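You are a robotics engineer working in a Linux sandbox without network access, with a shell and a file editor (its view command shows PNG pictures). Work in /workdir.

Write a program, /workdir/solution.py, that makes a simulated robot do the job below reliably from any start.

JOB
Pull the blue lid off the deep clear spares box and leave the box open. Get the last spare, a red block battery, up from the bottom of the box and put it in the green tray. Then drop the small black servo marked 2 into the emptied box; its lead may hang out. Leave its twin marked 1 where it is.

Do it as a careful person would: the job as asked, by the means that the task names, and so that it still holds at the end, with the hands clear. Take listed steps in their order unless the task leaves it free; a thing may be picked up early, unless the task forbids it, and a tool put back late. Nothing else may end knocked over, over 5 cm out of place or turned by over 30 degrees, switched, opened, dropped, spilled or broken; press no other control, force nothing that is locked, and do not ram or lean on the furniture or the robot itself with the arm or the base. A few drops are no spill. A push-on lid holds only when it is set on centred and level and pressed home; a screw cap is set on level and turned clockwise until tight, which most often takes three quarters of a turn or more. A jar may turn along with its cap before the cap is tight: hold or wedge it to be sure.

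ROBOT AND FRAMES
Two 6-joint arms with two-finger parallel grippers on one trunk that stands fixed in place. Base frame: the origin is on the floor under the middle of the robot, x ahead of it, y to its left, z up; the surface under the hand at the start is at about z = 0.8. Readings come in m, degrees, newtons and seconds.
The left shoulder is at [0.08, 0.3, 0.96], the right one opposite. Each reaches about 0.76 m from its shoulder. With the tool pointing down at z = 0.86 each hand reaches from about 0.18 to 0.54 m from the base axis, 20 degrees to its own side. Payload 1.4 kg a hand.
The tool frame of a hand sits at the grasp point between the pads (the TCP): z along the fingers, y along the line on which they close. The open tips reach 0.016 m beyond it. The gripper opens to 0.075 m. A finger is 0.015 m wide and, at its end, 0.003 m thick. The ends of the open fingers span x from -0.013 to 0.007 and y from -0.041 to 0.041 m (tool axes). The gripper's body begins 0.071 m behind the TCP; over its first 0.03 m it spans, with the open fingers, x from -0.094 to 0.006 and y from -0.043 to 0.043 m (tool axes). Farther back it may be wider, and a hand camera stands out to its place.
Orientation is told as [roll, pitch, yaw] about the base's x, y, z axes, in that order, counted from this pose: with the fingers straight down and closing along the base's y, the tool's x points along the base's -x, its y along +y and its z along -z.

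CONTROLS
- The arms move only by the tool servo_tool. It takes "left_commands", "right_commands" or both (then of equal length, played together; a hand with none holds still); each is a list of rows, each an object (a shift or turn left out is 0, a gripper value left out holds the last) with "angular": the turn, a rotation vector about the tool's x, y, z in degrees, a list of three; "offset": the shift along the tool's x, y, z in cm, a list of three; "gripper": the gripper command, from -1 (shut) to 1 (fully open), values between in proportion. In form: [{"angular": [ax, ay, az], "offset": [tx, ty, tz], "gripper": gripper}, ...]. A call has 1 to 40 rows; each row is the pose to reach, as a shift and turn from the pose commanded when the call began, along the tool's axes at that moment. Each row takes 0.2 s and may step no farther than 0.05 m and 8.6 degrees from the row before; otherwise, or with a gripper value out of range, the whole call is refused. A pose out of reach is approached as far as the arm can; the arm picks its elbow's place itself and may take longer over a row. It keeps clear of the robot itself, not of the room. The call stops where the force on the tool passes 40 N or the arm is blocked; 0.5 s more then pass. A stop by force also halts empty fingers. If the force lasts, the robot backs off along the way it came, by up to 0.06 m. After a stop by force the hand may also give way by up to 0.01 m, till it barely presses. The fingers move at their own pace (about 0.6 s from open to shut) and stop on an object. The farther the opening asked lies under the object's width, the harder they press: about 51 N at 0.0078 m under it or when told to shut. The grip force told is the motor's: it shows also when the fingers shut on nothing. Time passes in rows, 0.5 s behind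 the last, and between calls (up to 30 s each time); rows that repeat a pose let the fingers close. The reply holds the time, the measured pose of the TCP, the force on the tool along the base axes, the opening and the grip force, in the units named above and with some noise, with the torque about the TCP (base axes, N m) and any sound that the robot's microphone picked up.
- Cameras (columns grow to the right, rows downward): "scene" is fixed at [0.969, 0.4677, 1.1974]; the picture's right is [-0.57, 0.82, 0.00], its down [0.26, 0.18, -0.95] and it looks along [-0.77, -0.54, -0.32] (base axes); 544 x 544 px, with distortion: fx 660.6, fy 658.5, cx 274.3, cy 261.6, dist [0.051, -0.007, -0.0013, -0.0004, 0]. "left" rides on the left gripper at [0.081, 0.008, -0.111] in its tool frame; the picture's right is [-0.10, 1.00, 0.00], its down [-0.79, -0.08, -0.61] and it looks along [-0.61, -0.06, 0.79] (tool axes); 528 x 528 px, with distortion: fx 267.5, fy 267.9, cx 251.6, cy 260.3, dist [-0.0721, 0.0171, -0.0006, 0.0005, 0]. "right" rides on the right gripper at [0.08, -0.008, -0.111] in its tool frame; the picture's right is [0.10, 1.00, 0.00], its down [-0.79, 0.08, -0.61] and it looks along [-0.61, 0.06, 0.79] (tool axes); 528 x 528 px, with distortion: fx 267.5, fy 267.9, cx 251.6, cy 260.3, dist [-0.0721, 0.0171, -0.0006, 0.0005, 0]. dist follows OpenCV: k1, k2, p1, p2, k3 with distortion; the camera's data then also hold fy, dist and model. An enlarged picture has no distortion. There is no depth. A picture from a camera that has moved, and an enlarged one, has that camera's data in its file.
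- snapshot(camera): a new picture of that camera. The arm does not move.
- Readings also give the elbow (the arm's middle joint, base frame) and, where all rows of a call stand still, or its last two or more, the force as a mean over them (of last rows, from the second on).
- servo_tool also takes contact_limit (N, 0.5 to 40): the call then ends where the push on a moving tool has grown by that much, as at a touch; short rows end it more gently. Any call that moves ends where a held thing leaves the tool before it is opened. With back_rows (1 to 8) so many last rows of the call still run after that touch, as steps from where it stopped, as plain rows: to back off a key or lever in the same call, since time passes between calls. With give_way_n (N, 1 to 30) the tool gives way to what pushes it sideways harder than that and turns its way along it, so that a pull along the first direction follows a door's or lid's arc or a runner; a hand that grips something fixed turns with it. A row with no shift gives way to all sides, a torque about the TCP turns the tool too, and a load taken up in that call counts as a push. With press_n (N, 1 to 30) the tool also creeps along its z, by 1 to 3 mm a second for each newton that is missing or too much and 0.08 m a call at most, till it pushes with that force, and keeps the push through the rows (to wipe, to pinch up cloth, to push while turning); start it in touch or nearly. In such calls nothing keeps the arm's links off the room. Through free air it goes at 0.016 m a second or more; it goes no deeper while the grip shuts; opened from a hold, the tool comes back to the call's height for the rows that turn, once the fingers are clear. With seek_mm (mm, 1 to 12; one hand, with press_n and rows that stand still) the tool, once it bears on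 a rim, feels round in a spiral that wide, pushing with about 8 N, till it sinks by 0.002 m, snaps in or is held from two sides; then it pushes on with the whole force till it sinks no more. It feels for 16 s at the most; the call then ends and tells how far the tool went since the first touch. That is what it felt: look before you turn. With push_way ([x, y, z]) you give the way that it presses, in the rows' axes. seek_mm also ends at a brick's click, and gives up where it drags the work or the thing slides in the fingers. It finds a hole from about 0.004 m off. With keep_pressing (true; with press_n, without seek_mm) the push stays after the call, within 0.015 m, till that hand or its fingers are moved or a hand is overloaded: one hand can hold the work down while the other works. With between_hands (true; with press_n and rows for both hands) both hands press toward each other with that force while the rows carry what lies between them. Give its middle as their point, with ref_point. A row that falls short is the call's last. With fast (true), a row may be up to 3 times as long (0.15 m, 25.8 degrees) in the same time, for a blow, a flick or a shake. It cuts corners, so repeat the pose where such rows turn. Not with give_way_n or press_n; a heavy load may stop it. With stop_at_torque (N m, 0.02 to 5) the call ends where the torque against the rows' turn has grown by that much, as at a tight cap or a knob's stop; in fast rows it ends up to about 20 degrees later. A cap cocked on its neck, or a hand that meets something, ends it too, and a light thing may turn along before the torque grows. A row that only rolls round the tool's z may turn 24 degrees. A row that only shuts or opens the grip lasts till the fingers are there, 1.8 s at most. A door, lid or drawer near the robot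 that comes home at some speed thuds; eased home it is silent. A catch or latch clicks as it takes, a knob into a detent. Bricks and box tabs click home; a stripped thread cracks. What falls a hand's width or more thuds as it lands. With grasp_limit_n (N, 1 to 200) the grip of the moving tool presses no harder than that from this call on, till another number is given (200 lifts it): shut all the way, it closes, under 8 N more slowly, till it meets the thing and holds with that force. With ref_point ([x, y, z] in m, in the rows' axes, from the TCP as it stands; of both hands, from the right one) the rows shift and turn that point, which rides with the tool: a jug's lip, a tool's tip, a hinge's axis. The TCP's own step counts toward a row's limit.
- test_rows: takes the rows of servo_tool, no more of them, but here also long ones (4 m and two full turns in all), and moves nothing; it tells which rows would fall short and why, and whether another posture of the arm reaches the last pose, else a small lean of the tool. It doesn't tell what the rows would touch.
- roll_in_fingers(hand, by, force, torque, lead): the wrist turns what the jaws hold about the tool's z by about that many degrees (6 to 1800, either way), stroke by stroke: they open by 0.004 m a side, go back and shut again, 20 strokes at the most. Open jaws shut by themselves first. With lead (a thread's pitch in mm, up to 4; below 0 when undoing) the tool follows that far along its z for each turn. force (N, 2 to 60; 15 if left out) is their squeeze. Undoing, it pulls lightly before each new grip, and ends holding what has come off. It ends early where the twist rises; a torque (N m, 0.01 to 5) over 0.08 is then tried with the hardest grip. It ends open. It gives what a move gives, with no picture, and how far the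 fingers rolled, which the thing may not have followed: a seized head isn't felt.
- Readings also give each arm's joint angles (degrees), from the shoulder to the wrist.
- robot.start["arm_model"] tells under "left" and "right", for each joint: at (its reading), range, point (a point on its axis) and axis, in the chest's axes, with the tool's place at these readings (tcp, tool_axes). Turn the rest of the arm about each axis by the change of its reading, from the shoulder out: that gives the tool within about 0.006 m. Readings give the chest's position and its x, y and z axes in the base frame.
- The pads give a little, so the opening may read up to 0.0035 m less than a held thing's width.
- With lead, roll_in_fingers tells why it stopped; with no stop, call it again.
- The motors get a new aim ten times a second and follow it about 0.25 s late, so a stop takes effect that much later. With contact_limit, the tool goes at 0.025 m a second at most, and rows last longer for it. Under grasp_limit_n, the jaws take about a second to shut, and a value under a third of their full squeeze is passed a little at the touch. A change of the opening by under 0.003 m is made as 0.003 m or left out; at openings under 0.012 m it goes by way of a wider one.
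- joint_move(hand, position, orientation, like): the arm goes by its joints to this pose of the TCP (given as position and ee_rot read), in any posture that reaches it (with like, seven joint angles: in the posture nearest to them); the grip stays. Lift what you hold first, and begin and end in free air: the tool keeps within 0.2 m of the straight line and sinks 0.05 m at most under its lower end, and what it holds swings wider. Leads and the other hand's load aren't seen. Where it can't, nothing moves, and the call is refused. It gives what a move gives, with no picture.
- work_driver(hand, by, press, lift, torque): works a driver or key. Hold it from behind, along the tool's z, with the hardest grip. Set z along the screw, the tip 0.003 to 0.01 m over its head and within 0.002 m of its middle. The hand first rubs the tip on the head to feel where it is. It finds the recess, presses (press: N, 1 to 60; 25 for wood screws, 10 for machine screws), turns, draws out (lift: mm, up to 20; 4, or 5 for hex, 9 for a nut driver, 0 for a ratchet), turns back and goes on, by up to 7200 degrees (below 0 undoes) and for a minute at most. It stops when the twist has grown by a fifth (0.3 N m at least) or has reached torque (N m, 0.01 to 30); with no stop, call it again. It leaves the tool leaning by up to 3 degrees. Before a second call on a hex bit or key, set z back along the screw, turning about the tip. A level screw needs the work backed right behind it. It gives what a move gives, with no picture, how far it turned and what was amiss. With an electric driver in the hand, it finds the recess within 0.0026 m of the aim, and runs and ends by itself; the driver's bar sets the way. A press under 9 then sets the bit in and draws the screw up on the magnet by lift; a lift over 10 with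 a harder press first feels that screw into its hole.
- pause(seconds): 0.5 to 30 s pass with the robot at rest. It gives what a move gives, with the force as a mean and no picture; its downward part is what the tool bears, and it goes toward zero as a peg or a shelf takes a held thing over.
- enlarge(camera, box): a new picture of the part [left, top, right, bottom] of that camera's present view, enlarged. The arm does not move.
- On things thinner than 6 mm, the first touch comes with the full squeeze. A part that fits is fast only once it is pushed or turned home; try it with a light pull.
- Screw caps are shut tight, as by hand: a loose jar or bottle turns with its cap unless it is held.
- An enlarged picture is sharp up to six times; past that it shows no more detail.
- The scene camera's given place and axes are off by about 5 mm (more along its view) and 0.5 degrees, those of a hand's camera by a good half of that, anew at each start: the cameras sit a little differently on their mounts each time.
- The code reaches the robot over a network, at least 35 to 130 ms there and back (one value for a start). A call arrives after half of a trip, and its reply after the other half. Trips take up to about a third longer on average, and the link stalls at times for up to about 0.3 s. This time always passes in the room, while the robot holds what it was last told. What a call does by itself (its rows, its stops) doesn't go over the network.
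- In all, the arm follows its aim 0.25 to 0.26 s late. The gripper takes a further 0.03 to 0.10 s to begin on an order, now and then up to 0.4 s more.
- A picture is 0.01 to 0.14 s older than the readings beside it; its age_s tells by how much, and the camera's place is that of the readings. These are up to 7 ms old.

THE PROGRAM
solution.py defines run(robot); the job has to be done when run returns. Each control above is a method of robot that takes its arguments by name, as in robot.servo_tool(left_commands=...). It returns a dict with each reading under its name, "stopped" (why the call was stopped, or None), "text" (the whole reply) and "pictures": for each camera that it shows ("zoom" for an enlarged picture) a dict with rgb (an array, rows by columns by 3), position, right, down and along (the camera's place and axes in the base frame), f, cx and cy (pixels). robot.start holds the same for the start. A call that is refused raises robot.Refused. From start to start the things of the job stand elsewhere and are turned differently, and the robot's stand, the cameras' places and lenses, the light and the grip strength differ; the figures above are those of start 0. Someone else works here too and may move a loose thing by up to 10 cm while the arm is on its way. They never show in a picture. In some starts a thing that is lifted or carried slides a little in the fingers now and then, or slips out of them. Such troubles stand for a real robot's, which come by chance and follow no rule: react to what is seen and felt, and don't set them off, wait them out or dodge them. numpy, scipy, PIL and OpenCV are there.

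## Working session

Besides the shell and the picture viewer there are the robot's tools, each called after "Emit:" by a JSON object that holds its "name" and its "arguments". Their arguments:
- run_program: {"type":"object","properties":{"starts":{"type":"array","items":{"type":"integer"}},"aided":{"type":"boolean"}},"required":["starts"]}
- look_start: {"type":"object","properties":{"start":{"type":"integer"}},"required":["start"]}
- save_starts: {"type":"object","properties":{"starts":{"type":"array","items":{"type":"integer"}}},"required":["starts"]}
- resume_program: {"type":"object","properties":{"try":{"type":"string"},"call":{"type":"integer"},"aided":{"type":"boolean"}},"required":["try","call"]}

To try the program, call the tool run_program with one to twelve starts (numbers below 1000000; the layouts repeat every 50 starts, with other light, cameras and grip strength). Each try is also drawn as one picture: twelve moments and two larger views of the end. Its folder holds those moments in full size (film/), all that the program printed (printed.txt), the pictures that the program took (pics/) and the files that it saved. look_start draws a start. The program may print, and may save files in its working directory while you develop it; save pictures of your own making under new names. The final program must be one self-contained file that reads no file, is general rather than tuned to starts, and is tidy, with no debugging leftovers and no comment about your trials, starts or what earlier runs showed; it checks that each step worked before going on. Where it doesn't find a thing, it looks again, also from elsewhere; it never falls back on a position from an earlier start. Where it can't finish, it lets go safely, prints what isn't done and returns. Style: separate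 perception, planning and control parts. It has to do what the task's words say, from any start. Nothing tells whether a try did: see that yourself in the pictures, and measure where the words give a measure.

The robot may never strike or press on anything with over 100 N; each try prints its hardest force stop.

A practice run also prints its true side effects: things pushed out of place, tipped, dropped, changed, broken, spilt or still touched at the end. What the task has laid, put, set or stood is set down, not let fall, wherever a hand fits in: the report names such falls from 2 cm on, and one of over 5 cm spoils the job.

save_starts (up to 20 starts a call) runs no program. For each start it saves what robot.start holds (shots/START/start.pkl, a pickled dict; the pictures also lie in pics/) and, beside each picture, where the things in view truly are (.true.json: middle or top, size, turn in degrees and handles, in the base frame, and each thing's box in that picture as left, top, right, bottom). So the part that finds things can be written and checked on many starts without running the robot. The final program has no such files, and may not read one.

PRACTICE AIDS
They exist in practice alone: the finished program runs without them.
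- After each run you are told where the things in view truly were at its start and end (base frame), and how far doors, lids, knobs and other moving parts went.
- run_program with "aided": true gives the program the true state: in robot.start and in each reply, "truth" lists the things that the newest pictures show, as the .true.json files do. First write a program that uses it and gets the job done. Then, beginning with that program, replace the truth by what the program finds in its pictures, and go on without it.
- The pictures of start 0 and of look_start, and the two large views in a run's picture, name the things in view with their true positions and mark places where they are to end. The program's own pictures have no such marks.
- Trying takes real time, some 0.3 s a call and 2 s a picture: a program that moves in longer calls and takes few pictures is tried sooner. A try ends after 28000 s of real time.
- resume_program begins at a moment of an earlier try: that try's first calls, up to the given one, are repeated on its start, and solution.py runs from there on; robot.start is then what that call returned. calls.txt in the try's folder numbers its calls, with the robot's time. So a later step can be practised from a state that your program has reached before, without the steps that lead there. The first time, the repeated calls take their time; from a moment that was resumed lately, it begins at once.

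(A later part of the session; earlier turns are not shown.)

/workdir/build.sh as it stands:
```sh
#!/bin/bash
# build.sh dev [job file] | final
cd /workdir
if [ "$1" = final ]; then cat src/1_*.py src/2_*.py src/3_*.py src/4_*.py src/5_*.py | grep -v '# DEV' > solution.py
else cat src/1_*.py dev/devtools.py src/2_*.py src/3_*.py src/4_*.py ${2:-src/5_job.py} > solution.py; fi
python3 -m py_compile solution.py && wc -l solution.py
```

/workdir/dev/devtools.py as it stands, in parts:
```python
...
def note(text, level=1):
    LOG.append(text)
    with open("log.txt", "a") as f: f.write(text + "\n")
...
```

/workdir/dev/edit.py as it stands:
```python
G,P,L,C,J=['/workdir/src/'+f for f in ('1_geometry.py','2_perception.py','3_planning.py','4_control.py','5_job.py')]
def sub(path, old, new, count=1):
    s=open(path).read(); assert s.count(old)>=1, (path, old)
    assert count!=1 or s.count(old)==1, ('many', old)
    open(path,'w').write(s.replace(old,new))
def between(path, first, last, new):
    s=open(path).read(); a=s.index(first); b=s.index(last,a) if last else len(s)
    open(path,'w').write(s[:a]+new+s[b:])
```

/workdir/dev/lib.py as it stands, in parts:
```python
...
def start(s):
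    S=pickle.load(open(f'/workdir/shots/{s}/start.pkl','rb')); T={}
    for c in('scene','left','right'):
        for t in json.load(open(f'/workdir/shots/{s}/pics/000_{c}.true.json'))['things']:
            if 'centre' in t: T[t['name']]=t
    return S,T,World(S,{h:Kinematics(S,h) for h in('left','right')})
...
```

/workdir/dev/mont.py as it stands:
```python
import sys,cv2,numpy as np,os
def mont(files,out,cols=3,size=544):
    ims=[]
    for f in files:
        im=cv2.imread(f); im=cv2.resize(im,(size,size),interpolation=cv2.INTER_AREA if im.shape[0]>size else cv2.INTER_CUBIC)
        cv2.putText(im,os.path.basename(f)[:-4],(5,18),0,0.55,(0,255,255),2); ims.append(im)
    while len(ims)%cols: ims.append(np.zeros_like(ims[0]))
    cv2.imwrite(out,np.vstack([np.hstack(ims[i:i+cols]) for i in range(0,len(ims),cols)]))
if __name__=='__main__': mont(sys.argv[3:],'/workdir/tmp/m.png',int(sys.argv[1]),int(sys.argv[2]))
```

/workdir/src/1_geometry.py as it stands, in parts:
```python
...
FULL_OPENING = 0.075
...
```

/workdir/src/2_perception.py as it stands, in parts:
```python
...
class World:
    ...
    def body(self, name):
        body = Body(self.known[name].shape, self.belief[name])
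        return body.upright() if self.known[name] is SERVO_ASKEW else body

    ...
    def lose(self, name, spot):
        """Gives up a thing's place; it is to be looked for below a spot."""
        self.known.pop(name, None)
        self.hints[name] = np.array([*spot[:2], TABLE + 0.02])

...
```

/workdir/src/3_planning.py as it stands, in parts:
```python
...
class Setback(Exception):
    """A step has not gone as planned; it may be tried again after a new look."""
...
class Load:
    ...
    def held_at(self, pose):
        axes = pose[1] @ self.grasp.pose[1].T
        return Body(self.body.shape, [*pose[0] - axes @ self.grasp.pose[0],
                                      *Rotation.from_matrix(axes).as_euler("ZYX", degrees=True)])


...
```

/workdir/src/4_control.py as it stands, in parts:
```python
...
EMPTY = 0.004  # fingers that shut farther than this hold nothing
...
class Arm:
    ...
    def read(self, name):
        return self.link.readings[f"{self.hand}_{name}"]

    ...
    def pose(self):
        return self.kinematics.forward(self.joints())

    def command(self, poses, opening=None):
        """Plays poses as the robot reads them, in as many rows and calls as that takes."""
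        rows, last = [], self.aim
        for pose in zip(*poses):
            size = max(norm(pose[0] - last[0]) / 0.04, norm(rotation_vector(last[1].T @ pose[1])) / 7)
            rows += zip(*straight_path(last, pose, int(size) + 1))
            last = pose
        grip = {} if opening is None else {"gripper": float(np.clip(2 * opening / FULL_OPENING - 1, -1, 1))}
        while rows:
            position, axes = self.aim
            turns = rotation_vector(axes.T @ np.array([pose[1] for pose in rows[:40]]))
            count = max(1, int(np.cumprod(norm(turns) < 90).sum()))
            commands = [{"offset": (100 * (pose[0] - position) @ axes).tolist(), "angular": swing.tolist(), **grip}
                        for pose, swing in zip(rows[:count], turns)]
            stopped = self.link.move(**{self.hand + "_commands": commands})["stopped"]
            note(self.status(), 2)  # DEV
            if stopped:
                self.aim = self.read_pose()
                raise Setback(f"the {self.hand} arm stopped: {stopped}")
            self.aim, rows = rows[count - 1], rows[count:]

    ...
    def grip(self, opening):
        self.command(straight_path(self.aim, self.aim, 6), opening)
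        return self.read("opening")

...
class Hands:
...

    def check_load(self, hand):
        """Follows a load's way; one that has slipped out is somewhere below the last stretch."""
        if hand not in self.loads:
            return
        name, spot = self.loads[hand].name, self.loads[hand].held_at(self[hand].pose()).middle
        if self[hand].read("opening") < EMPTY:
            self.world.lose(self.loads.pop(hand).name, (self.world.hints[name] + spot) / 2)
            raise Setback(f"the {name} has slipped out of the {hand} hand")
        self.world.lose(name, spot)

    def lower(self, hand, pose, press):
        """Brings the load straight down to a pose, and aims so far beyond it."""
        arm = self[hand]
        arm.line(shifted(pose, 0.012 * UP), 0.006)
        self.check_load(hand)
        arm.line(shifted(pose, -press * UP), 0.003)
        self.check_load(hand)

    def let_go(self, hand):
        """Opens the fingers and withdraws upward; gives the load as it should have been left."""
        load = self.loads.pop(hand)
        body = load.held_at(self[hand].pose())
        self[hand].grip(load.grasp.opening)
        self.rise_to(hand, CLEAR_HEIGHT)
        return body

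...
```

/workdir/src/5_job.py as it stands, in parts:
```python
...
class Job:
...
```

Emit:
{"name": "run_program", "arguments": {"starts": [13,19,10,15,20,22], "aided": true}}

```text
start 13: the program ran to its end; ended at 269 s after 148 calls; force stops 0; side effects: none; picture: runs/027_start13/film.png
truly, at the start (base frame, m): spares box middle [0.43, -0.1, 0.83], turned -90.0 degrees; block battery middle [0.43, -0.13, 0.828], turned -90.0 degrees; passed parts tray top [0.446, 0.115, 0.803], turned 81.0 degrees; number two micro servo middle [0.685, 0.098, 0.806], turned -39.0 degrees; lid middle [0.43, -0.1, 0.859], turned -90.0 degrees; passed parts tray middle [0.446, 0.115, 0.811], turned 81.0 degrees; wire offcut middle [0.6, -0.311, 0.801], turned -80.0 degrees; brass standoff middle [0.597, 0.383, 0.802], turned -50.0 degrees; small nylon gear middle [0.63, 0.32, 0.804], turned -90.0 degrees; power bank middle [0.611, 0.137, 0.807], turned -84.0 degrees; splitter board middle [0.615, -0.125, 0.804], turned -102.0 degrees; big speed controller middle [0.685, 0.179, 0.805], turned -63.0 degrees; splitter board middle [0.69, -0.2, 0.804], turned -82.0 degrees; motor wire middle [0.671, 0.139, 0.803]; motor wire middle [0.677, 0.141, 0.804]; capacitor wire middle [0.686, 0.156, 0.803]
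truly, at the end (base frame, m): spares box middle [0.427, -0.092, 0.83], turned -89.0 degrees; block battery middle [0.446, 0.119, 0.828], turned -101.0 degrees; passed parts tray top [0.446, 0.115, 0.803], turned 81.0 degrees; number two micro servo middle [0.436, -0.093, 0.812], turned -6.0 degrees; lid middle [0.519, 0.326, 0.808], turned -60.0 degrees; brass standoff middle [0.597, 0.383, 0.802], turned -50.0 degrees; servo lead middle [0.449, -0.161, 0.832]; small nylon gear middle [0.63, 0.32, 0.804], turned -90.0 degrees; wire offcut middle [0.6, -0.311, 0.801], turned -80.0 degrees; passed parts tray middle [0.446, 0.115, 0.811], turned 81.0 degrees; number two servo plug middle [0.525, -0.144, 0.802], turned -9.0 degrees; soldering iron middle [0.723, -0.43, 0.84], turned -90.0 degrees; number two servo shaft middle [0.443, -0.079, 0.808], turned to 20.0 degrees (shut -90.0, open 90.0); power bank middle [0.611, 0.137, 0.807], turned -84.0 degrees; iron cord middle [0.691, -0.532, 0.808]; iron stand middle [0.73, -0.43, 0.825], turned -90.0 degrees
truly, parts that move: number two servo shaft turns from -90 (shut) to 90 (open) degrees: 20 at the start, 20 to 20 on the way, 20 at the end; big controller brake switch slides from 0 (shut) to 2 (open) mm: 0 at the start, 0 to 0 on the way, 0 at the end; number one servo shaft turns from -90 (shut) to 90 (open) degrees: -35 at the start, -35 to -35 on the way, -35 at the end
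The job is done.

start 19: the program ran to its end; ended at 257 s after 144 calls; force stops 0; side effects: none; picture: runs/027_start19/film.png
truly, at the start (base frame, m): spares box middle [0.48, -0.1, 0.83], turned -90.0 degrees; block battery middle [0.48, -0.13, 0.828], turned -90.0 degrees; passed parts tray top [0.533, 0.184, 0.803], turned -84.0 degrees; number two micro servo middle [0.735, 0.098, 0.806], turned -39.0 degrees; passed parts tray middle [0.533, 0.184, 0.811], turned -84.0 degrees; lid middle [0.48, -0.1, 0.859], turned -90.0 degrees; power bank middle [0.661, 0.137, 0.807], turned -84.0 degrees; splitter board middle [0.665, -0.125, 0.804], turned -102.0 degrees; splitter board middle [0.74, -0.2, 0.804], turned -82.0 degrees; big speed controller middle [0.735, 0.179, 0.805], turned -63.0 degrees; motor wire middle [0.721, 0.139, 0.803]; motor wire middle [0.727, 0.141, 0.804]; capacitor wire middle [0.736, 0.156, 0.803]; cable tie middle [0.666, 0.015, 0.802], turned 91.0 degrees; battery lead middle [0.774, 0.177, 0.802]; number two servo shaft middle [0.75, 0.107, 0.806], turned to 20.0 degrees (shut -90.0, open 90.0)
truly, at the end (base frame, m): spares box middle [0.475, -0.105, 0.83], turned -85.0 degrees; block battery middle [0.528, 0.184, 0.828], turned -167.0 degrees; passed parts tray top [0.533, 0.184, 0.803], turned -84.0 degrees; number two micro servo middle [0.475, -0.108, 0.813], turned 4.0 degrees; lid middle [0.484, 0.42, 0.808], turned -60.0 degrees; servo lead middle [0.503, -0.161, 0.834]; passed parts tray middle [0.533, 0.184, 0.811], turned -84.0 degrees; number two servo shaft middle [0.479, -0.092, 0.808], turned to 20.0 degrees (shut -90.0, open 90.0); number two servo plug middle [0.563, -0.115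, 0.802], turned 15.0 degrees; soldering iron middle [0.773, -0.43, 0.84], turned -90.0 degrees
truly, parts that move: number two servo shaft turns from -90 (shut) to 90 (open) degrees: 20 at the start, 20 to 20 on the way, 20 at the end; sweep button slides from 0 (shut) to 2 (open) mm: -0 at the start, -0 to -0 on the way, -0 at the end; centre button slides from 0 (shut) to 2 (open) mm: -0 at the start, -0 to -0 on the way, -0 at the end; tester power switch turns from 0 (shut) to 24 (open) degrees: -0 at the start, -0 to -0 on the way, -0 at the end; big controller brake switch slides from 0 (shut) to 2 (open) mm: 0 at the start, 0 to 0 on the way, 0 at the end; number one servo shaft turns from -90 (shut) to 90 (open) degrees: -35 at the start, -35 to -35 on the way, -35 at the end
The job is done.

start 10: the program ran to its end; ended at 235 s after 134 calls; force stops 0; side effects: none; picture: runs/027_start10/film.png
truly, at the start (base frame, m): spares box middle [0.48, -0.15, 0.83], turned -90.0 degrees; block battery middle [0.48, -0.18, 0.828], turned -90.0 degrees; passed parts tray top [0.423, 0.121, 0.803], turned 97.0 degrees; number two micro servo middle [0.735, 0.048, 0.806], turned -39.0 degrees; lid middle [0.48, -0.15, 0.859], turned -90.0 degrees; passed parts tray middle [0.423, 0.121, 0.811], turned 97.0 degrees; brass standoff middle [0.647, 0.333, 0.802], turned -50.0 degrees; small nylon gear middle [0.68, 0.27, 0.804], turned -90.0 degrees; splitter board middle [0.665, -0.175, 0.804], turned -102.0 degrees; power bank middle [0.661, 0.087, 0.807], turned -84.0 degrees; splitter board middle [0.74, -0.25, 0.804], turned -82.0 degrees; cable tie middle [0.666, -0.035, 0.802], turned 91.0 degrees; battery pack middle [0.685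, 0.55, 0.829], turned -80.0 degrees; big speed controller middle [0.735, 0.129, 0.805], turned -63.0 degrees; motor wire middle [0.721, 0.089, 0.803]; motor wire middle [0.727, 0.091, 0.804]
truly, at the end (base frame, m): spares box middle [0.477, -0.142, 0.83], turned -90.0 degrees; block battery middle [0.423, 0.124, 0.828], turned -41.0 degrees; passed parts tray top [0.423, 0.121, 0.803], turned 97.0 degrees; number two micro servo middle [0.476, -0.143, 0.813], turned -14.0 degrees; servo lead middle [0.49, -0.209, 0.838]; lid middle [0.564, 0.252, 0.808], turned -60.0 degrees; passed parts tray middle [0.423, 0.121, 0.811], turned 97.0 degrees; brass standoff middle [0.647, 0.333, 0.802], turned -50.0 degrees; number two servo shaft middle [0.485, -0.129, 0.808], turned to 20.0 degrees (shut -90.0, open 90.0); number two servo plug middle [0.564, -0.194, 0.802], turned -7.0 degrees; small nylon gear middle [0.68, 0.27, 0.804], turned -90.0 degrees; soldering iron middle [0.773, -0.48, 0.84], turned -90.0 degrees
truly, parts that move: number two servo shaft turns from -90 (shut) to 90 (open) degrees: 20 at the start, 20 to 20 on the way, 20 at the end; big controller brake switch slides from 0 (shut) to 2 (open) mm: 0 at the start, 0 to 0 on the way, 0 at the end; number one servo shaft turns from -90 (shut) to 90 (open) degrees: -35 at the start, -35 to -35 on the way, -35 at the end
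The job is done.

start 15: the program ran to its end; ended at 274 s after 156 calls; force stops 0; side effects: none; picture: runs/027_start15/film.png
truly, at the start (base frame, m): spares box middle [0.38, -0.1, 0.83], turned -90.0 degrees; block battery middle [0.38, -0.13, 0.828], turned -90.0 degrees; passed parts tray top [0.359, 0.199, 0.803], turned -141.0 degrees; number two micro servo middle [0.635, 0.098, 0.806], turned -39.0 degrees; passed parts tray middle [0.359, 0.199, 0.811], turned -141.0 degrees; wire offcut middle [0.55, -0.311, 0.801], turned -80.0 degrees; small nylon gear middle [0.58, 0.32, 0.804], turned -90.0 degrees; lid middle [0.38, -0.1, 0.859], turned -90.0 degrees; wire offcut middle [0.585, -0.331, 0.801], turned -30.0 degrees; power bank middle [0.561, 0.137, 0.807], turned -84.0 degrees; splitter board middle [0.565, -0.125, 0.804], turned -102.0 degrees; servo holder middle [0.585, 0.46, 0.808], turned -90.0 degrees; splitter board middle [0.64, -0.2, 0.804], turned -82.0 degrees; big speed controller middle [0.635, 0.179, 0.805], turned -63.0 degrees; motor wire middle [0.621, 0.139, 0.803]; capacitor wire middle [0.636, 0.156, 0.803]
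truly, at the end (base frame, m): spares box middle [0.377, -0.097, 0.83], turned -89.0 degrees; block battery middle [0.357, 0.204, 0.828], turned -99.0 degrees; number two micro servo middle [0.383, -0.097, 0.812], turned 0.0 degrees; lid middle [0.459, 0.381, 0.808], turned -59.0 degrees; passed parts tray middle [0.359, 0.199, 0.811], turned -141.0 degrees; wire offcut middle [0.55, -0.311, 0.801], turned -80.0 degrees; servo lead middle [0.408, -0.153, 0.833]; soldering iron middle [0.673, -0.43, 0.84], turned -90.0 degrees; iron cord middle [0.641, -0.532, 0.808]; number two servo plug middle [0.469, -0.108, 0.802], turned 13.0 degrees; number two servo shaft middle [0.389, -0.082, 0.808], turned to 20.4 degrees (shut -90.0, open 90.0); iron stand middle [0.68, -0.43, 0.825], turned -90.0 degrees; power bank middle [0.561, 0.137, 0.807], turned -84.0 degrees; splitter board middle [0.565, -0.125, 0.804], turned -102.0 degrees; splitter board middle [0.64, -0.2, 0.804], turned -82.0 degrees; big speed controller middle [0.635, 0.179, 0.805], turned -63.0 degrees
truly, parts that move: number two servo shaft turns from -90 (shut) to 90 (open) degrees: 20 at the start, 20 to 20.4 on the way, 20.4 at the end; number one servo shaft turns from -90 (shut) to 90 (open) degrees: -35 at the start, -35 to -35 on the way, -35 at the end; sweep button slides from 0 (shut) to 2 (open) mm: -0 at the start, -0 to -0 on the way, -0 at the end; centre button slides from 0 (shut) to 2 (open) mm: -0 at the start, -0 to -0 on the way, -0 at the end; pulse knob turns from 0 (shut) to 270 (open) degrees: 67.5 at the start, 67.5 to 67.5 on the way, 67.5 at the end; big controller brake switch slides from 0 (shut) to 2 (open) mm: 0 at the start, 0 to 0 on the way, 0 at the end
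The job is done.

start 20: the program ran to its end; ended at 244 s after 130 calls; force stops 0; side effects: none; picture: runs/027_start20/film.png
truly, at the start (base frame, m): spares box middle [0.43, -0.15, 0.83], turned -90.0 degrees; block battery middle [0.43, -0.18, 0.828], turned -90.0 degrees; passed parts tray top [0.384, 0.048, 0.803], turned 150.0 degrees; number two micro servo middle [0.685, 0.048, 0.806], turned -39.0 degrees; lid middle [0.43, -0.15, 0.859], turned -90.0 degrees; brass standoff middle [0.597, 0.333, 0.802], turned -50.0 degrees; wire offcut middle [0.6, -0.361, 0.801], turned -80.0 degrees; small nylon gear middle [0.63, 0.27, 0.804], turned -90.0 degrees; splitter board middle [0.615, -0.175, 0.804], turned -102.0 degrees; passed parts tray middle [0.384, 0.048, 0.811], turned 150.0 degrees; servo holder middle [0.635, 0.41, 0.808], turned -90.0 degrees; power bank middle [0.611, 0.087, 0.807], turned -84.0 degrees; big speed controller middle [0.685, 0.129, 0.805], turned -63.0 degrees; soldering iron middle [0.723, -0.48, 0.84], turned -90.0 degrees; battery pack middle [0.635, 0.55, 0.829], turned -80.0 degrees; cable tie middle [0.616, -0.035, 0.802], turned 91.0 degrees
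truly, at the end (base frame, m): spares box middle [0.429, -0.147, 0.83], turned -90.0 degrees; block battery middle [0.382, 0.048, 0.828], turned -169.0 degrees; passed parts tray top [0.384, 0.048, 0.803], turned 150.0 degrees; number two micro servo middle [0.43, -0.134, 0.812], turned 3.0 degrees; servo lead middle [0.462, -0.195, 0.842]; lid middle [0.492, 0.229, 0.808], turned -89.0 degrees; brass standoff middle [0.597, 0.333, 0.802], turned -50.0 degrees; servo holder middle [0.635, 0.41, 0.808], turned -90.0 degrees; number two servo shaft middle [0.435, -0.118, 0.808], turned to 20.0 degrees (shut -90.0, open 90.0); number two servo plug middle [0.526, -0.165, 0.806], turned 11.0 degrees; small nylon gear middle [0.63, 0.27, 0.804], turned -90.0 degrees; soldering iron middle [0.723, -0.48, 0.84], turned -90.0 degrees; splitter board middle [0.615, -0.175, 0.804], turned -102.0 degrees; passed parts tray middle [0.384, 0.048, 0.811], turned 150.0 degrees; splitter board middle [0.69, -0.25, 0.804], turned -82.0 degrees; iron cord middle [0.691, -0.582, 0.808]
truly, parts that move: number two servo shaft turns from -90 (shut) to 90 (open) degrees: 20 at the start, 20 to 20 on the way, 20 at the end; big controller brake switch slides from 0 (shut) to 2 (open) mm: 0 at the start, 0 to 0 on the way, 0 at the end; number one servo shaft turns from -90 (shut) to 90 (open) degrees: -35 at the start, -35 to -35 on the way, -35 at the end
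The job is done.

start 22: the program ran to its end; ended at 276 s after 157 calls; force stops 0; side effects: none; picture: runs/027_start22/film.png
truly, at the start (base frame, m): spares box middle [0.48, -0.15, 0.83], turned -90.0 degrees; block battery middle [0.48, -0.18, 0.828], turned -90.0 degrees; passed parts tray top [0.454, 0.046, 0.803], turned -86.0 degrees; number two micro servo middle [0.735, 0.048, 0.806], turned -39.0 degrees; lid middle [0.48, -0.15, 0.859], turned -90.0 degrees; brass standoff middle [0.647, 0.333, 0.802], turned -50.0 degrees; passed parts tray middle [0.454, 0.046, 0.811], turned -86.0 degrees; small nylon gear middle [0.68, 0.27, 0.804], turned -90.0 degrees; splitter board middle [0.665, -0.175, 0.804], turned -102.0 degrees; servo holder middle [0.685, 0.41, 0.808], turned -90.0 degrees; power bank middle [0.661, 0.087, 0.807], turned -84.0 degrees; splitter board middle [0.74, -0.25, 0.804], turned -82.0 degrees; cable tie middle [0.666, -0.035, 0.802], turned 91.0 degrees; battery pack middle [0.685, 0.55, 0.829], turned -80.0 degrees; big speed controller middle [0.735, 0.129, 0.805], turned -63.0 degrees; motor wire middle [0.721, 0.089, 0.803]
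truly, at the end (base frame, m): spares box middle [0.477, -0.143, 0.83], turned -89.0 degrees; block battery middle [0.452, 0.045, 0.828], turned -150.0 degrees; passed parts tray top [0.454, 0.046, 0.803], turned -86.0 degrees; number two micro servo middle [0.483, -0.133, 0.812], turned 3.0 degrees; lid middle [0.547, 0.264, 0.808], turned -59.0 degrees; servo lead middle [0.507, -0.194, 0.841]; brass standoff middle [0.647, 0.333, 0.802], turned -50.0 degrees; number two servo shaft middle [0.488, -0.117, 0.809], turned to 20.0 degrees (shut -90.0, open 90.0); number two servo plug middle [0.575, -0.173, 0.807], turned 3.0 degrees; servo holder middle [0.685, 0.41, 0.808], turned -90.0 degrees; battery pack middle [0.685, 0.55, 0.829], turned -80.0 degrees; battery pack middle [0.658, 0.608, 0.807], turned -104.0 degrees; small nylon gear middle [0.68, 0.27, 0.804], turned -90.0 degrees; passed parts tray middle [0.454, 0.046, 0.811], turned -86.0 degrees; soldering iron middle [0.773, -0.48, 0.84], turned -90.0 degrees; splitter board middle [0.665, -0.175, 0.804], turned -102.0 degrees
truly, parts that move: number two servo shaft turns from -90 (shut) to 90 (open) degrees: 20 at the start, 20 to 20 on the way, 20 at the end; big controller brake switch slides from 0 (shut) to 2 (open) mm: 0 at the start, 0 to 0 on the way, -0 at the end; number one servo shaft turns from -90 (shut) to 90 (open) degrees: -35 at the start, -35 to -35 on the way, -35 at the end
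Setback: the left arm stopped: stopped in row 8 (left hand): the held thing left the tool; the commanded pose is now the measured one.
The job is done.
```

```bash
cd /workdir && grep -n -A42 'heard: pop' runs/027_start22/log.txt | cut -c1-210; grep -H -E 'SHIFT|SETBACK' runs/027_*/log.txt | cut -c1-200
```

```text
100:84.8 l [ 0.436  -0.1508  0.8943] F=[6.1, -3.5, -2.1] op=0.0107 gf=54.9 q=[ 43.  51.  59.  33.  56. -30.]  ['heard: pop']
101-86.4 l [ 0.4353 -0.1489  0.9109] F=[-1.3, 1.3, -3.2] op=0.0107 gf=54.8 q=[ 43.  51.  55.  38.  56. -30.]  
102-lid rest [0.5152 0.2342 0.8259]
103-91.1 l [0.515  0.2377 0.8529] F=[0.6, 0.1, 2.2] op=0.0107 gf=54.4 q=[ -3.  30. 103.  19.  49. -47.]  
104-92.5 l [0.5148 0.2351 0.838 ] F=[0.4, -0.3, 1.8] op=0.0107 gf=54.9 q=[ -2.  32. 105.  15.  48. -46.]  
105-94.5 l [0.5174 0.2349 0.8262] F=[0.9, 1.0, 4.8] op=0.0107 gf=55.4 q=[ -2.  33. 105.  13.  48. -47.]  
106-96.5 l [0.5175 0.2343 0.8259] F=[-0.1, 0.9, 3.6] op=0.0296 gf=0.0 q=[ -2.  34. 106.  12.  48. -47.]  
107-99.5 l [0.5162 0.2347 0.9074] F=[-0.6, -0.5, -1.6] op=0.0296 gf=0.1 q=[ -2.  25.  98.  28.  48. -47.]  
108-101.4 r [ 0.4792 -0.2036  0.8181] F=[-1.0, -0.1, 0.1] op=0.075 gf=0.0 q=[-5. 48. 88. 48. 53. 77.]  
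109-102.4 r [ 0.4791 -0.2029  0.8176] F=[-1.0, 0.1, 2.4] op=0.075 gf=0.0 q=[-5. 48. 88. 48. 53. 77.]  
110-104.7 r [ 0.4794 -0.2146  0.8174] F=[-4.0, 1.4, 1.8] op=0.075 gf=0.1 q=[-6. 49. 87. 50. 53. 75.]  
111-107.1 r [ 0.4794 -0.2536  0.8195] F=[-4.1, 2.1, 1.0] op=0.075 gf=0.1 q=[-12.  51.  83.  56.  54.  69.]  
112-110.3 r [ 0.4792 -0.2528  0.9096] F=[-0.9, 0.9, -1.9] op=0.075 gf=0.0 q=[-11.  43.  76.  71.  54.  69.]  
113-116.5 r [ 0.3297 -0.4207  0.9717] F=[3.0, -0.5, 2.1] op=0.075 gf=0.1 q=[-24.   6.  99.  66.  89. -11.]  
114-121.0 l [0.5305 0.2563 0.9392] F=[-5.7, 1.7, -1.4] op=0.0747 gf=0.1 q=[ 5. 37. 65. 58. 90.  6.]  
115-picture #18 ['left']
116-fit lid left n=166 misfit=0.16 surprise=1.7 share=1.00 h=0.017 [  0.5506   0.2671   0.8    120.253   -0.0153   0.0063]
117-fit tray left n=57 misfit=0.19 surprise=1.4 share=0.31 h=0.0215 [ 0.4554  0.0482  0.8    93.4564  0.0111  0.0691]
118-124.6 l [0.3301 0.4192 0.9717] F=[3.0, 2.2, 1.1] op=0.0747 gf=0.1 q=[-24.   5. 101.  64.  89.   1.]  
119-128.6 r [ 0.4604 -0.1429  0.9629] F=[-4.0, -2.4, -1.6] op=0.075 gf=0.0 q=[22. 27. 74. 59. 90. -6.]  
120-picture #19 ['right']
121-box score 0.79
122-fit box right n=83 misfit=0.25 surprise=1.5 share=1.00 h=0.061 [ 0.4764 -0.1418  0.8    90.2784  0.013  -0.0266]
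123-131.7 r [ 0.4788 -0.1307  0.9393] F=[-4.1, -1.4, -0.3] op=0.075 gf=0.0 q=[22. 38. 62. 65. 90. -6.]  
124-picture #20 ['right']
125-picture #21 ['zoom']
126-fit battery right n=226 misfit=0.45 surprise=2.4 share=1.00 h=0.046 [ 0.4775 -0.1703  0.8021 85.6124  0.0192 -0.0293]
127-fit battery right n=226 misfit=0.38 surprise=4.8 share=1.00 h=0.046 [ 0.4754 -0.172   0.8016 90.7903 -0.0115 -0.0556]
128-fit battery right n=226 misfit=0.51 surprise=2.0 share=0.88 h=0.046 [ 0.477  -0.1712  0.8024 96.745  -0.0114 -0.0219]
129-135.2 r [ 0.448  -0.1541  0.9592] F=[3.9, 1.8, 0.2] op=0.075 gf=0.1 q=[ 23.  21.  85.  54. 104.  26.]  
130-picture #22 ['right']
131-picture #23 ['zoom']
132-fit battery right n=250 misfit=0.41 surprise=3.1 share=0.88 h=0.046 [ 0.4764 -0.1709  0.8019 87.2756  0.013  -0.0618]
133-battery costs [0.2352 0.2619 0.3746]
134-139.2 r [ 0.4797 -0.1596  0.9327] F=[-6.0, -1.4, -2.3] op=0.075 gf=0.1 q=[19. 35. 68. 62. 90. -6.]  
135-picture #24 ['right']
136-picture #25 ['zoom']
137-fit battery right n=224 misfit=0.24 surprise=4.5 share=1.00 h=0.046 [ 0.4765 -0.1718  0.8012 88.0686  0.0123 -0.0856]
138-battery costs [0.2714 0.2783 0.4275]
139-battery grasp right 0.0376
140-146.0 r [ 0.4758 -0.1739  0.8881] F=[-0.7, 1.0, 0.3] op=0.038 gf=0.1 q=[ 15.  36.  77.  61.  70. -79.]  
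141-picture #26 ['right']
142-picture #27 ['zoom']
runs/027_start22/log.txt:SHIFT tray [ 0.429  0.055  0.8   94.429 -0.005  0.003] -> [ 0.44   0.047  0.8   93.675  0.    -0.003]
runs/027_start22/log.txt:SETBACK the left arm stopped: stopped in row 8 (left hand): the held thing left the tool; the commanded pose is now the measured one
```

```bash
cd /workdir && grep -n -B16 -A62 'SETBACK' runs/027_start22/log.txt | grep -v '^[0-9]*-label' | cut -c1-190; python3 dev/mont.py 4 400 $(ls runs/027_start22/pics/*.png | tail -16 | head -12)
```

```text
190-picture #38 ['left']
191-picture #39 ['zoom']
194-fit servo left n=56 misfit=0.12 surprise=0.8 share=1.00 h=0.012 [  0.7378   0.0493   0.8    -38.9287   0.0152   0.0016]
197-fit twin left n=56 misfit=0.13 surprise=0.1 share=1.00 h=0.012 [  0.7897   0.0515   0.8    -38.8779  -0.0176   0.0076]
198-201.6 l [0.725  0.0549 0.8385] F=[-8.8, 2.4, 1.4] op=0.0378 gf=0.1 q=[ 20.  75.  34.  12.  82. -14.]  
199-202.7 l [0.7256 0.0544 0.8375] F=[-8.7, 1.8, 0.3] op=0.0378 gf=0.1 q=[ 20.  76.  34.  12.  82. -14.]  
200-203.7 l [0.7254 0.0555 0.8345] F=[4.3, -2.4, 0.9] op=0.0378 gf=0.0 q=[ 19.  76.  34.  12.  82. -14.]  
201-205.7 l [0.7249 0.0549 0.8208] F=[3.2, -0.8, 2.2] op=0.0378 gf=0.0 q=[ 20.  77.  35.  10.  82. -14.]  
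202-206.7 l [0.725  0.0549 0.8204] F=[-0.2, 0.6, 1.7] op=0.0378 gf=0.1 q=[ 20.  77.  35.  10.  82. -14.]  
203-207.7 l [0.7258 0.0551 0.8205] F=[2.7, -2.0, 2.3] op=0.0378 gf=0.0 q=[ 20.  77.  35.  10.  82. -14.]  
204-209.7 l [0.7262 0.0553 0.82  ] F=[-8.3, 2.5, 1.9] op=0.0273 gf=54.8 q=[ 20.  77.  35.  10.  83. -14.]  
205-211.9 l [0.7231 0.0561 0.8585] F=[2.8, -0.8, -0.2] op=0.0 gf=42.3 q=[ 20.  75.  29.  19.  83. -14.] stopped in row 8 (left hand): the held thing left the tool; the commanded pose is now 
206:SETBACK the left arm stopped: stopped in row 8 (left hand): the held thing left the tool; the commanded pose is now the measured one
207-213.7 l [0.723  0.0561 0.8585] F=[1.7, -1.2, -0.7] op=0.0 gf=42.0 q=[ 20.  75.  29.  19.  83. -14.]  
208-216.0 l [0.7233 0.0564 0.9038] F=[6.2, -2.6, -0.7] op=0.0 gf=42.2 q=[ 20.  72.  27.  22.  83. -14.]  
209-218.9 l [ 0.447  -0.1208  0.9229] F=[-0.7, 1.4, -1.9] op=0.075 gf=0.1 q=[47. 49. 51. 45. 90.  6.]  
210-picture #40 ['left']
211-box score 0.73
212-fit box left n=86 misfit=0.48 surprise=1.8 share=1.00 h=0.061 [ 0.4766 -0.1396  0.8    90.922   0.0385 -0.0898]
213-cases []
214-222.4 l [0.6835 0.0654 0.9115] F=[4.6, -2.1, 1.5] op=0.075 gf=0.1 q=[21. 63. 36. 30. 91.  5.]  
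215-picture #41 ['left']
216-picture #42 ['zoom']
219-fit servo left n=56 misfit=0.05 surprise=0.0 share=1.00 h=0.012 [  0.7337   0.0535   0.8    -33.3734   0.0036   0.0011]
220-fit servo left n=56 misfit=0.04 surprise=0.2 share=1.00 h=0.012 [  0.7321   0.0542   0.8008 -33.2538   0.4346   0.0707]
223-fit twin left n=56 misfit=0.07 surprise=0.0 share=1.00 h=0.012 [  0.7895   0.0514   0.8    -38.9688  -0.0175   0.0091]
224-225.2 l [0.6635 0.1029 0.9026] F=[9.9, -2.3, 0.3] op=0.075 gf=0.1 q=[ 14.  56.  52.  26.  70. -12.]  
225-picture #43 ['left']
226-picture #44 ['zoom']
229-fit servo left n=56 misfit=0.03 surprise=0.2 share=1.00 h=0.012 [  0.7335   0.0534   0.8    -33.3737   0.0063   0.0013]
232-fit twin left n=56 misfit=0.06 surprise=0.0 share=1.00 h=0.012 [  0.7896   0.0513   0.8    -39.0917  -0.0163   0.0091]
233-servo grasp left 0.038 cost 6.22 tilt 56.0 skew 4 slope 8 q [ 20.  78.  31.  15.  87. -12.]
234-servo grasp left 0.048 cost 7.41 tilt 58.0 skew 2 slope 12 q [ 20.  77.  36.  10.  87. -16.]
235-servo grasp right 0.038 cost inf tilt 0.0 skew 19 slope 0 q [  26.   83. -117. -146.   90.   40.]
236-servo grasp right 0.048 cost inf tilt 0.0 skew 19 slope 0 q [  25.   83. -117. -146.   90.   40.]
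237-229.2 l [0.7101 0.0642 0.8699] F=[-15.2, 6.7, 0.0] op=0.038 gf=0.1 q=[20. 67. 41. 15. 86. -7.]  
238-picture #45 ['left']
239-picture #46 ['zoom']
242-fit servo left n=56 misfit=0.11 surprise=1.1 share=1.00 h=0.012 [  0.7337   0.0531   0.8    -33.3623   0.0185   0.0005]
245-fit twin left n=56 misfit=0.13 surprise=0.3 share=1.00 h=0.012 [  0.7894   0.0511   0.8001 -39.0373  -0.0274   0.0115]
246-230.9 l [0.7198 0.06   0.8302] F=[-14.7, 6.2, 1.9] op=0.038 gf=0.0 q=[20. 76. 33. 15. 86. -7.]  
247-231.9 l [0.7215 0.0586 0.8328] F=[-9.0, 4.4, 1.2] op=0.038 gf=0.1 q=[20. 76. 32. 15. 86. -7.]  
248-232.9 l [0.7217 0.059  0.8329] F=[-2.0, 0.9, 1.1] op=0.038 gf=0.1 q=[20. 76. 32. 15. 86. -7.]  
249-235.0 l [0.7219 0.0584 0.8203] F=[-3.9, 1.7, 3.3] op=0.038 gf=0.1 q=[20. 77. 34. 12. 86. -7.]  
250-236.0 l [0.7228 0.058  0.8198] F=[-3.0, 1.2, 2.3] op=0.038 gf=0.1 q=[20. 77. 34. 12. 86. -7.]  
251-237.0 l [0.7246 0.0573 0.8193] F=[3.7, -1.7, 1.8] op=0.038 gf=0.1 q=[20. 77. 34. 12. 86. -7.]  
252-239.1 l [0.7247 0.0572 0.8188] F=[1.2, 0.1, 2.8] op=0.0274 gf=54.2 q=[20. 77. 34. 11. 86. -7.]  
253-242.3 l [0.7235 0.0587 0.9004] F=[10.5, -4.3, -1.6] op=0.0274 gf=54.9 q=[20. 72. 26. 23. 86. -7.]  
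254-picture #47 ['left']
255-box drop cost 0.66 along 0.015 -0.008 fall 0.016 heading 0.0 tilt 45.0 room 0.0110
256-249.1 l [ 0.4762 -0.1225  0.9349] F=[2.6, -1.6, 1.1] op=0.027 gf=55.3 q=[ 52.  61.  28.  58. 123.  47.]  
257-picture #48 ['left']
258-box score 0.66
259-fit box left n=73 misfit=0.67 surprise=2.7 share=0.62 h=0.061 [ 0.4762 -0.1392  0.8    90.9607  0.031  -0.1039]
260-box drop cost 0.65 along 0.015 -0.008 fall 0.016 heading 0.0 tilt 45.0 room 0.0110
261-255.2 l [ 0.4762 -0.1228  0.851 ] F=[3.3, -4.6, 1.1] op=0.027 gf=55.2 q=[ 52.  59.  52.  38. 124.  47.]  
262-256.6 l [ 0.4769 -0.1228  0.8406] F=[-5.9, 6.6, 1.4] op=0.027 gf=55.2 q=[ 52.  59.  53.  35. 124.  47.]  
263-picture #49 ['left']
264-258.8 l [ 0.4767 -0.123   0.8414] F=[-3.3, 4.5, 0.3] op=0.038 gf=0.0 q=[ 52.  59.  53.  35. 124.  47.]  
265-261.4 l [ 0.4775 -0.1238  0.9093] F=[-2.4, 4.0, -0.3] op=0.038 gf=0.0 q=[ 52.  59.  39.  50. 124.  47.]  
266-267.4 l [0.3312 0.4201 0.9694] F=[3.3, 2.1, 1.2] op=0.075 gf=0.0 q=[-24.   5. 101.  63.  89.   1.]  
267-271.5 r [ 0.4807 -0.1288  0.9369] F=[-5.3, -2.4, -1.5] op=0.0746 gf=0.1 q=[22. 38. 63. 64. 89. -6.]  
268-picture #50 ['right']
```

View /workdir/tmp/m.png

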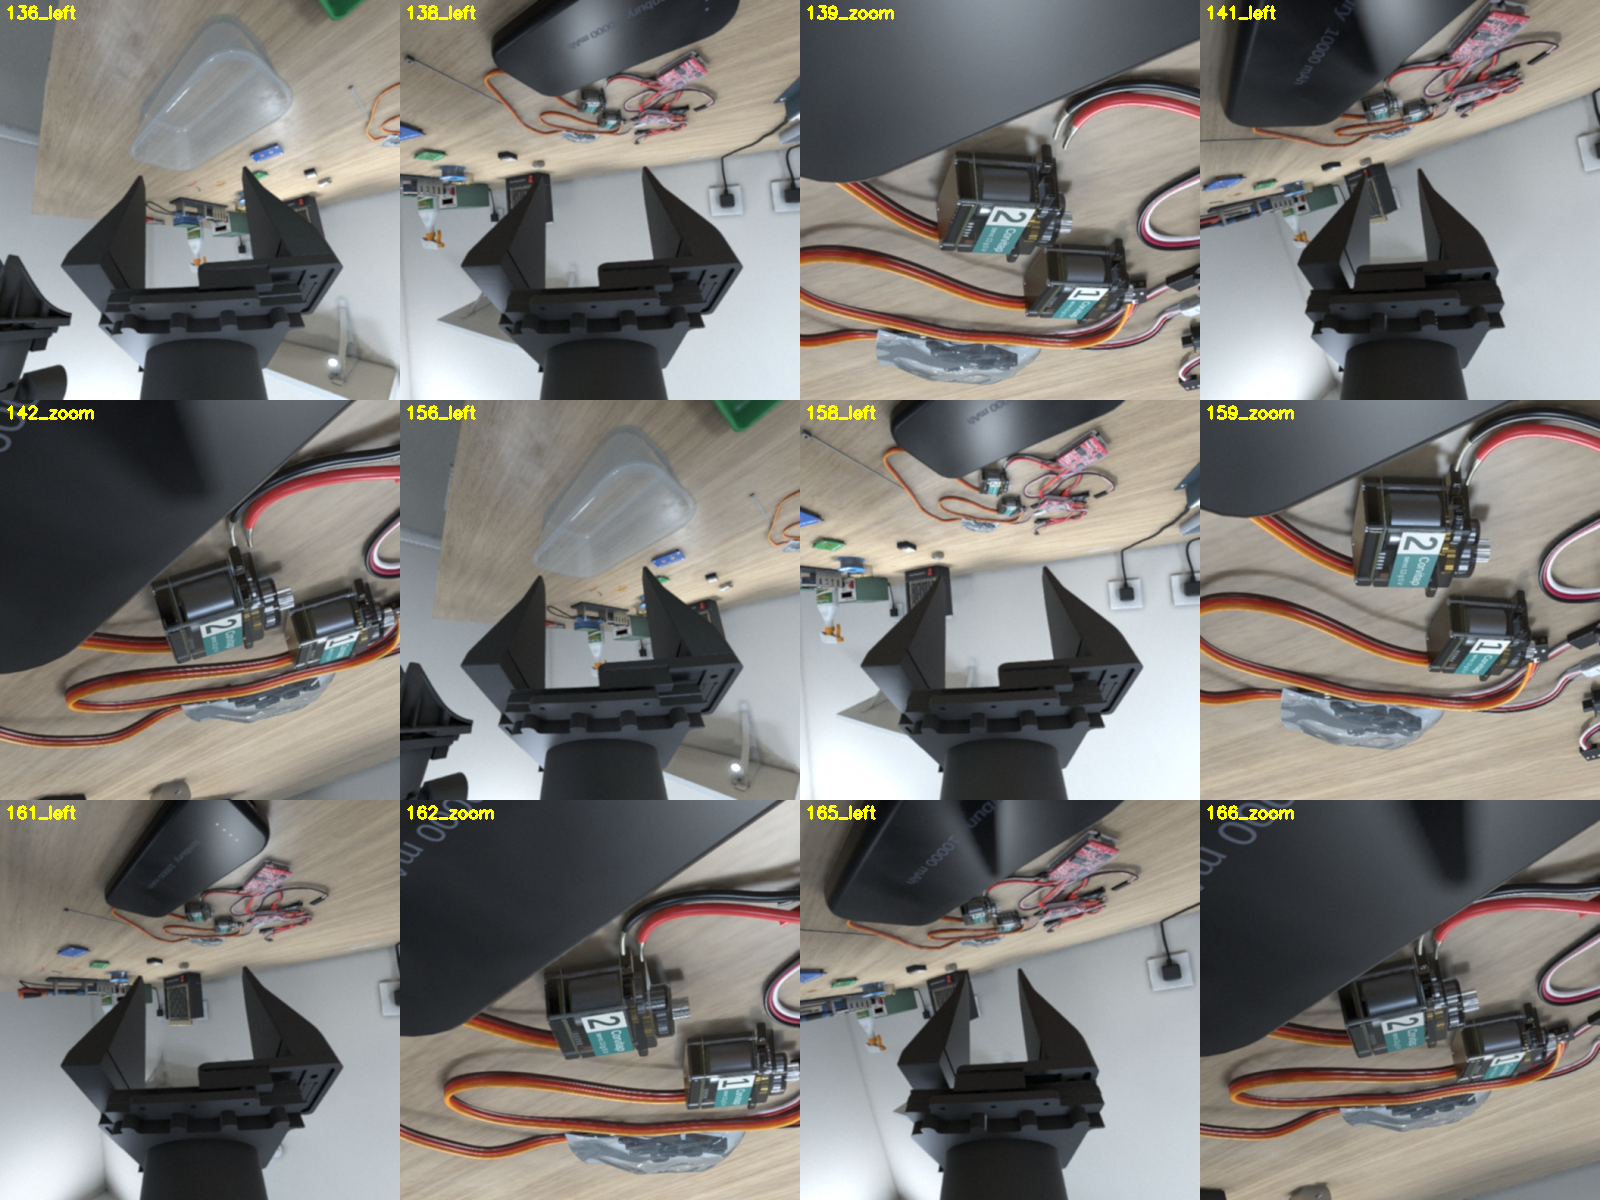

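```bash
cd /workdir && python3 - <<'E'
exec(open('dev/edit.py').read())
between(C,'    def check_load(','    def lower(','''    def check_load(self, hand):
        if hand in self.loads and self[hand].read("opening") < EMPTY:
            load = self.loads.pop(hand)
            self.world.lose(load.name, load.held_at(self[hand].pose()).middle)
            raise Setback(f"the {load.name} has slipped out of the {hand} hand")

''')
sub(C,'''        body = load.held_at(self[hand].pose())
        self[hand].grip(load.grasp.opening)''','''        body = load.held_at(self[hand].pose())
        self.world.lose(load.name, body.middle)
        self[hand].grip(load.grasp.opening)''')
sub(C,'''f"the {self.hand} arm stopped: {stopped}"''','''f"the {self.hand} arm has {stopped}"''')
E
cat > dev/j4.py <<'E'


# fault injection: each load is let slip once, some rows after it was taken up
_init = Job.__init__
def _new_init(self, robot):
    _init(self, robot)
    rng = np.random.default_rng(int(robot.start["pictures"]["scene"]["rgb"].astype(int).sum()))
    left = {name: int(rng.integers(*span)) for name, span in SPANS.items()}
    note(f"SABOTAGE {left}"); print(left)
    move = self.link.move
    def sabotaged(**args):
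        (key, rows), = args.items(); hand = key.split("_")[0]; load = self.hands.loads.get(hand)
        if load is None or load.name not in left: return move(**args)
        n = left[load.name]
        if n >= len(rows):
            left[load.name] -= len(rows); return move(**args)
        del left[load.name]
        wide = 2 * (self.hands[hand].read("opening") + 0.012) / FULL_OPENING - 1
        rows = [dict(r) for r in rows[:n + 1]][:30]
        rows += [dict(rows[-1]) for _ in range(7)]
        for r in rows[-8:-4]: r["gripper"] = wide
        for r in rows[-4:]: r["gripper"] = -1
        reply = move(**{key: rows}); reply["stopped"] = "stopped by sabotage"
        return reply
    self.link.move = sabotaged
Job.__init__ = _new_init
SPANS = {"lid": (2, 22), "battery": (3, 26), "servo": (5, 30)}
E
cat src/5_job.py dev/j4.py > tmp/job.py; ./build.sh dev tmp/job.py; grep -h 'fit box' runs/027*/log.txt | sed 's/.*misfit=\([0-9.]*\).*/\1/' | sort | tr '\n' ' '; echo;  grep -h 'fit tray' runs/027*/log.txt | sed 's/.*misfit=\([0-9.]*\).*/\1/' | sort | tr '\n' ' '
```

```text
1791 solution.py
0.25 0.27 0.28 0.28 0.28 0.28 0.28 0.30 0.31 0.31 0.35 0.35 0.36 0.36 0.37 0.39 0.42 0.45 0.48 0.48 0.51 0.51 0.56 0.64 0.67 0.73 0.85 1.04 
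0.09 0.09 0.09 0.10 0.11 0.13 0.13 0.13 0.13 0.13 0.13 0.14 0.15 0.16 0.16 0.18 0.18 0.18 0.19 0.19 0.19 0.20 0.20 0.21 0.22 0.22 0.23 0.23 0.24 0.24 0.26 0.27 0.27 0.27 0.27 0.30 0.30 0.32 0.33 0.34 0.35 0.37 0.42 0.45 0.47 0.58 0.61 0.63 3.83 3.91 
```

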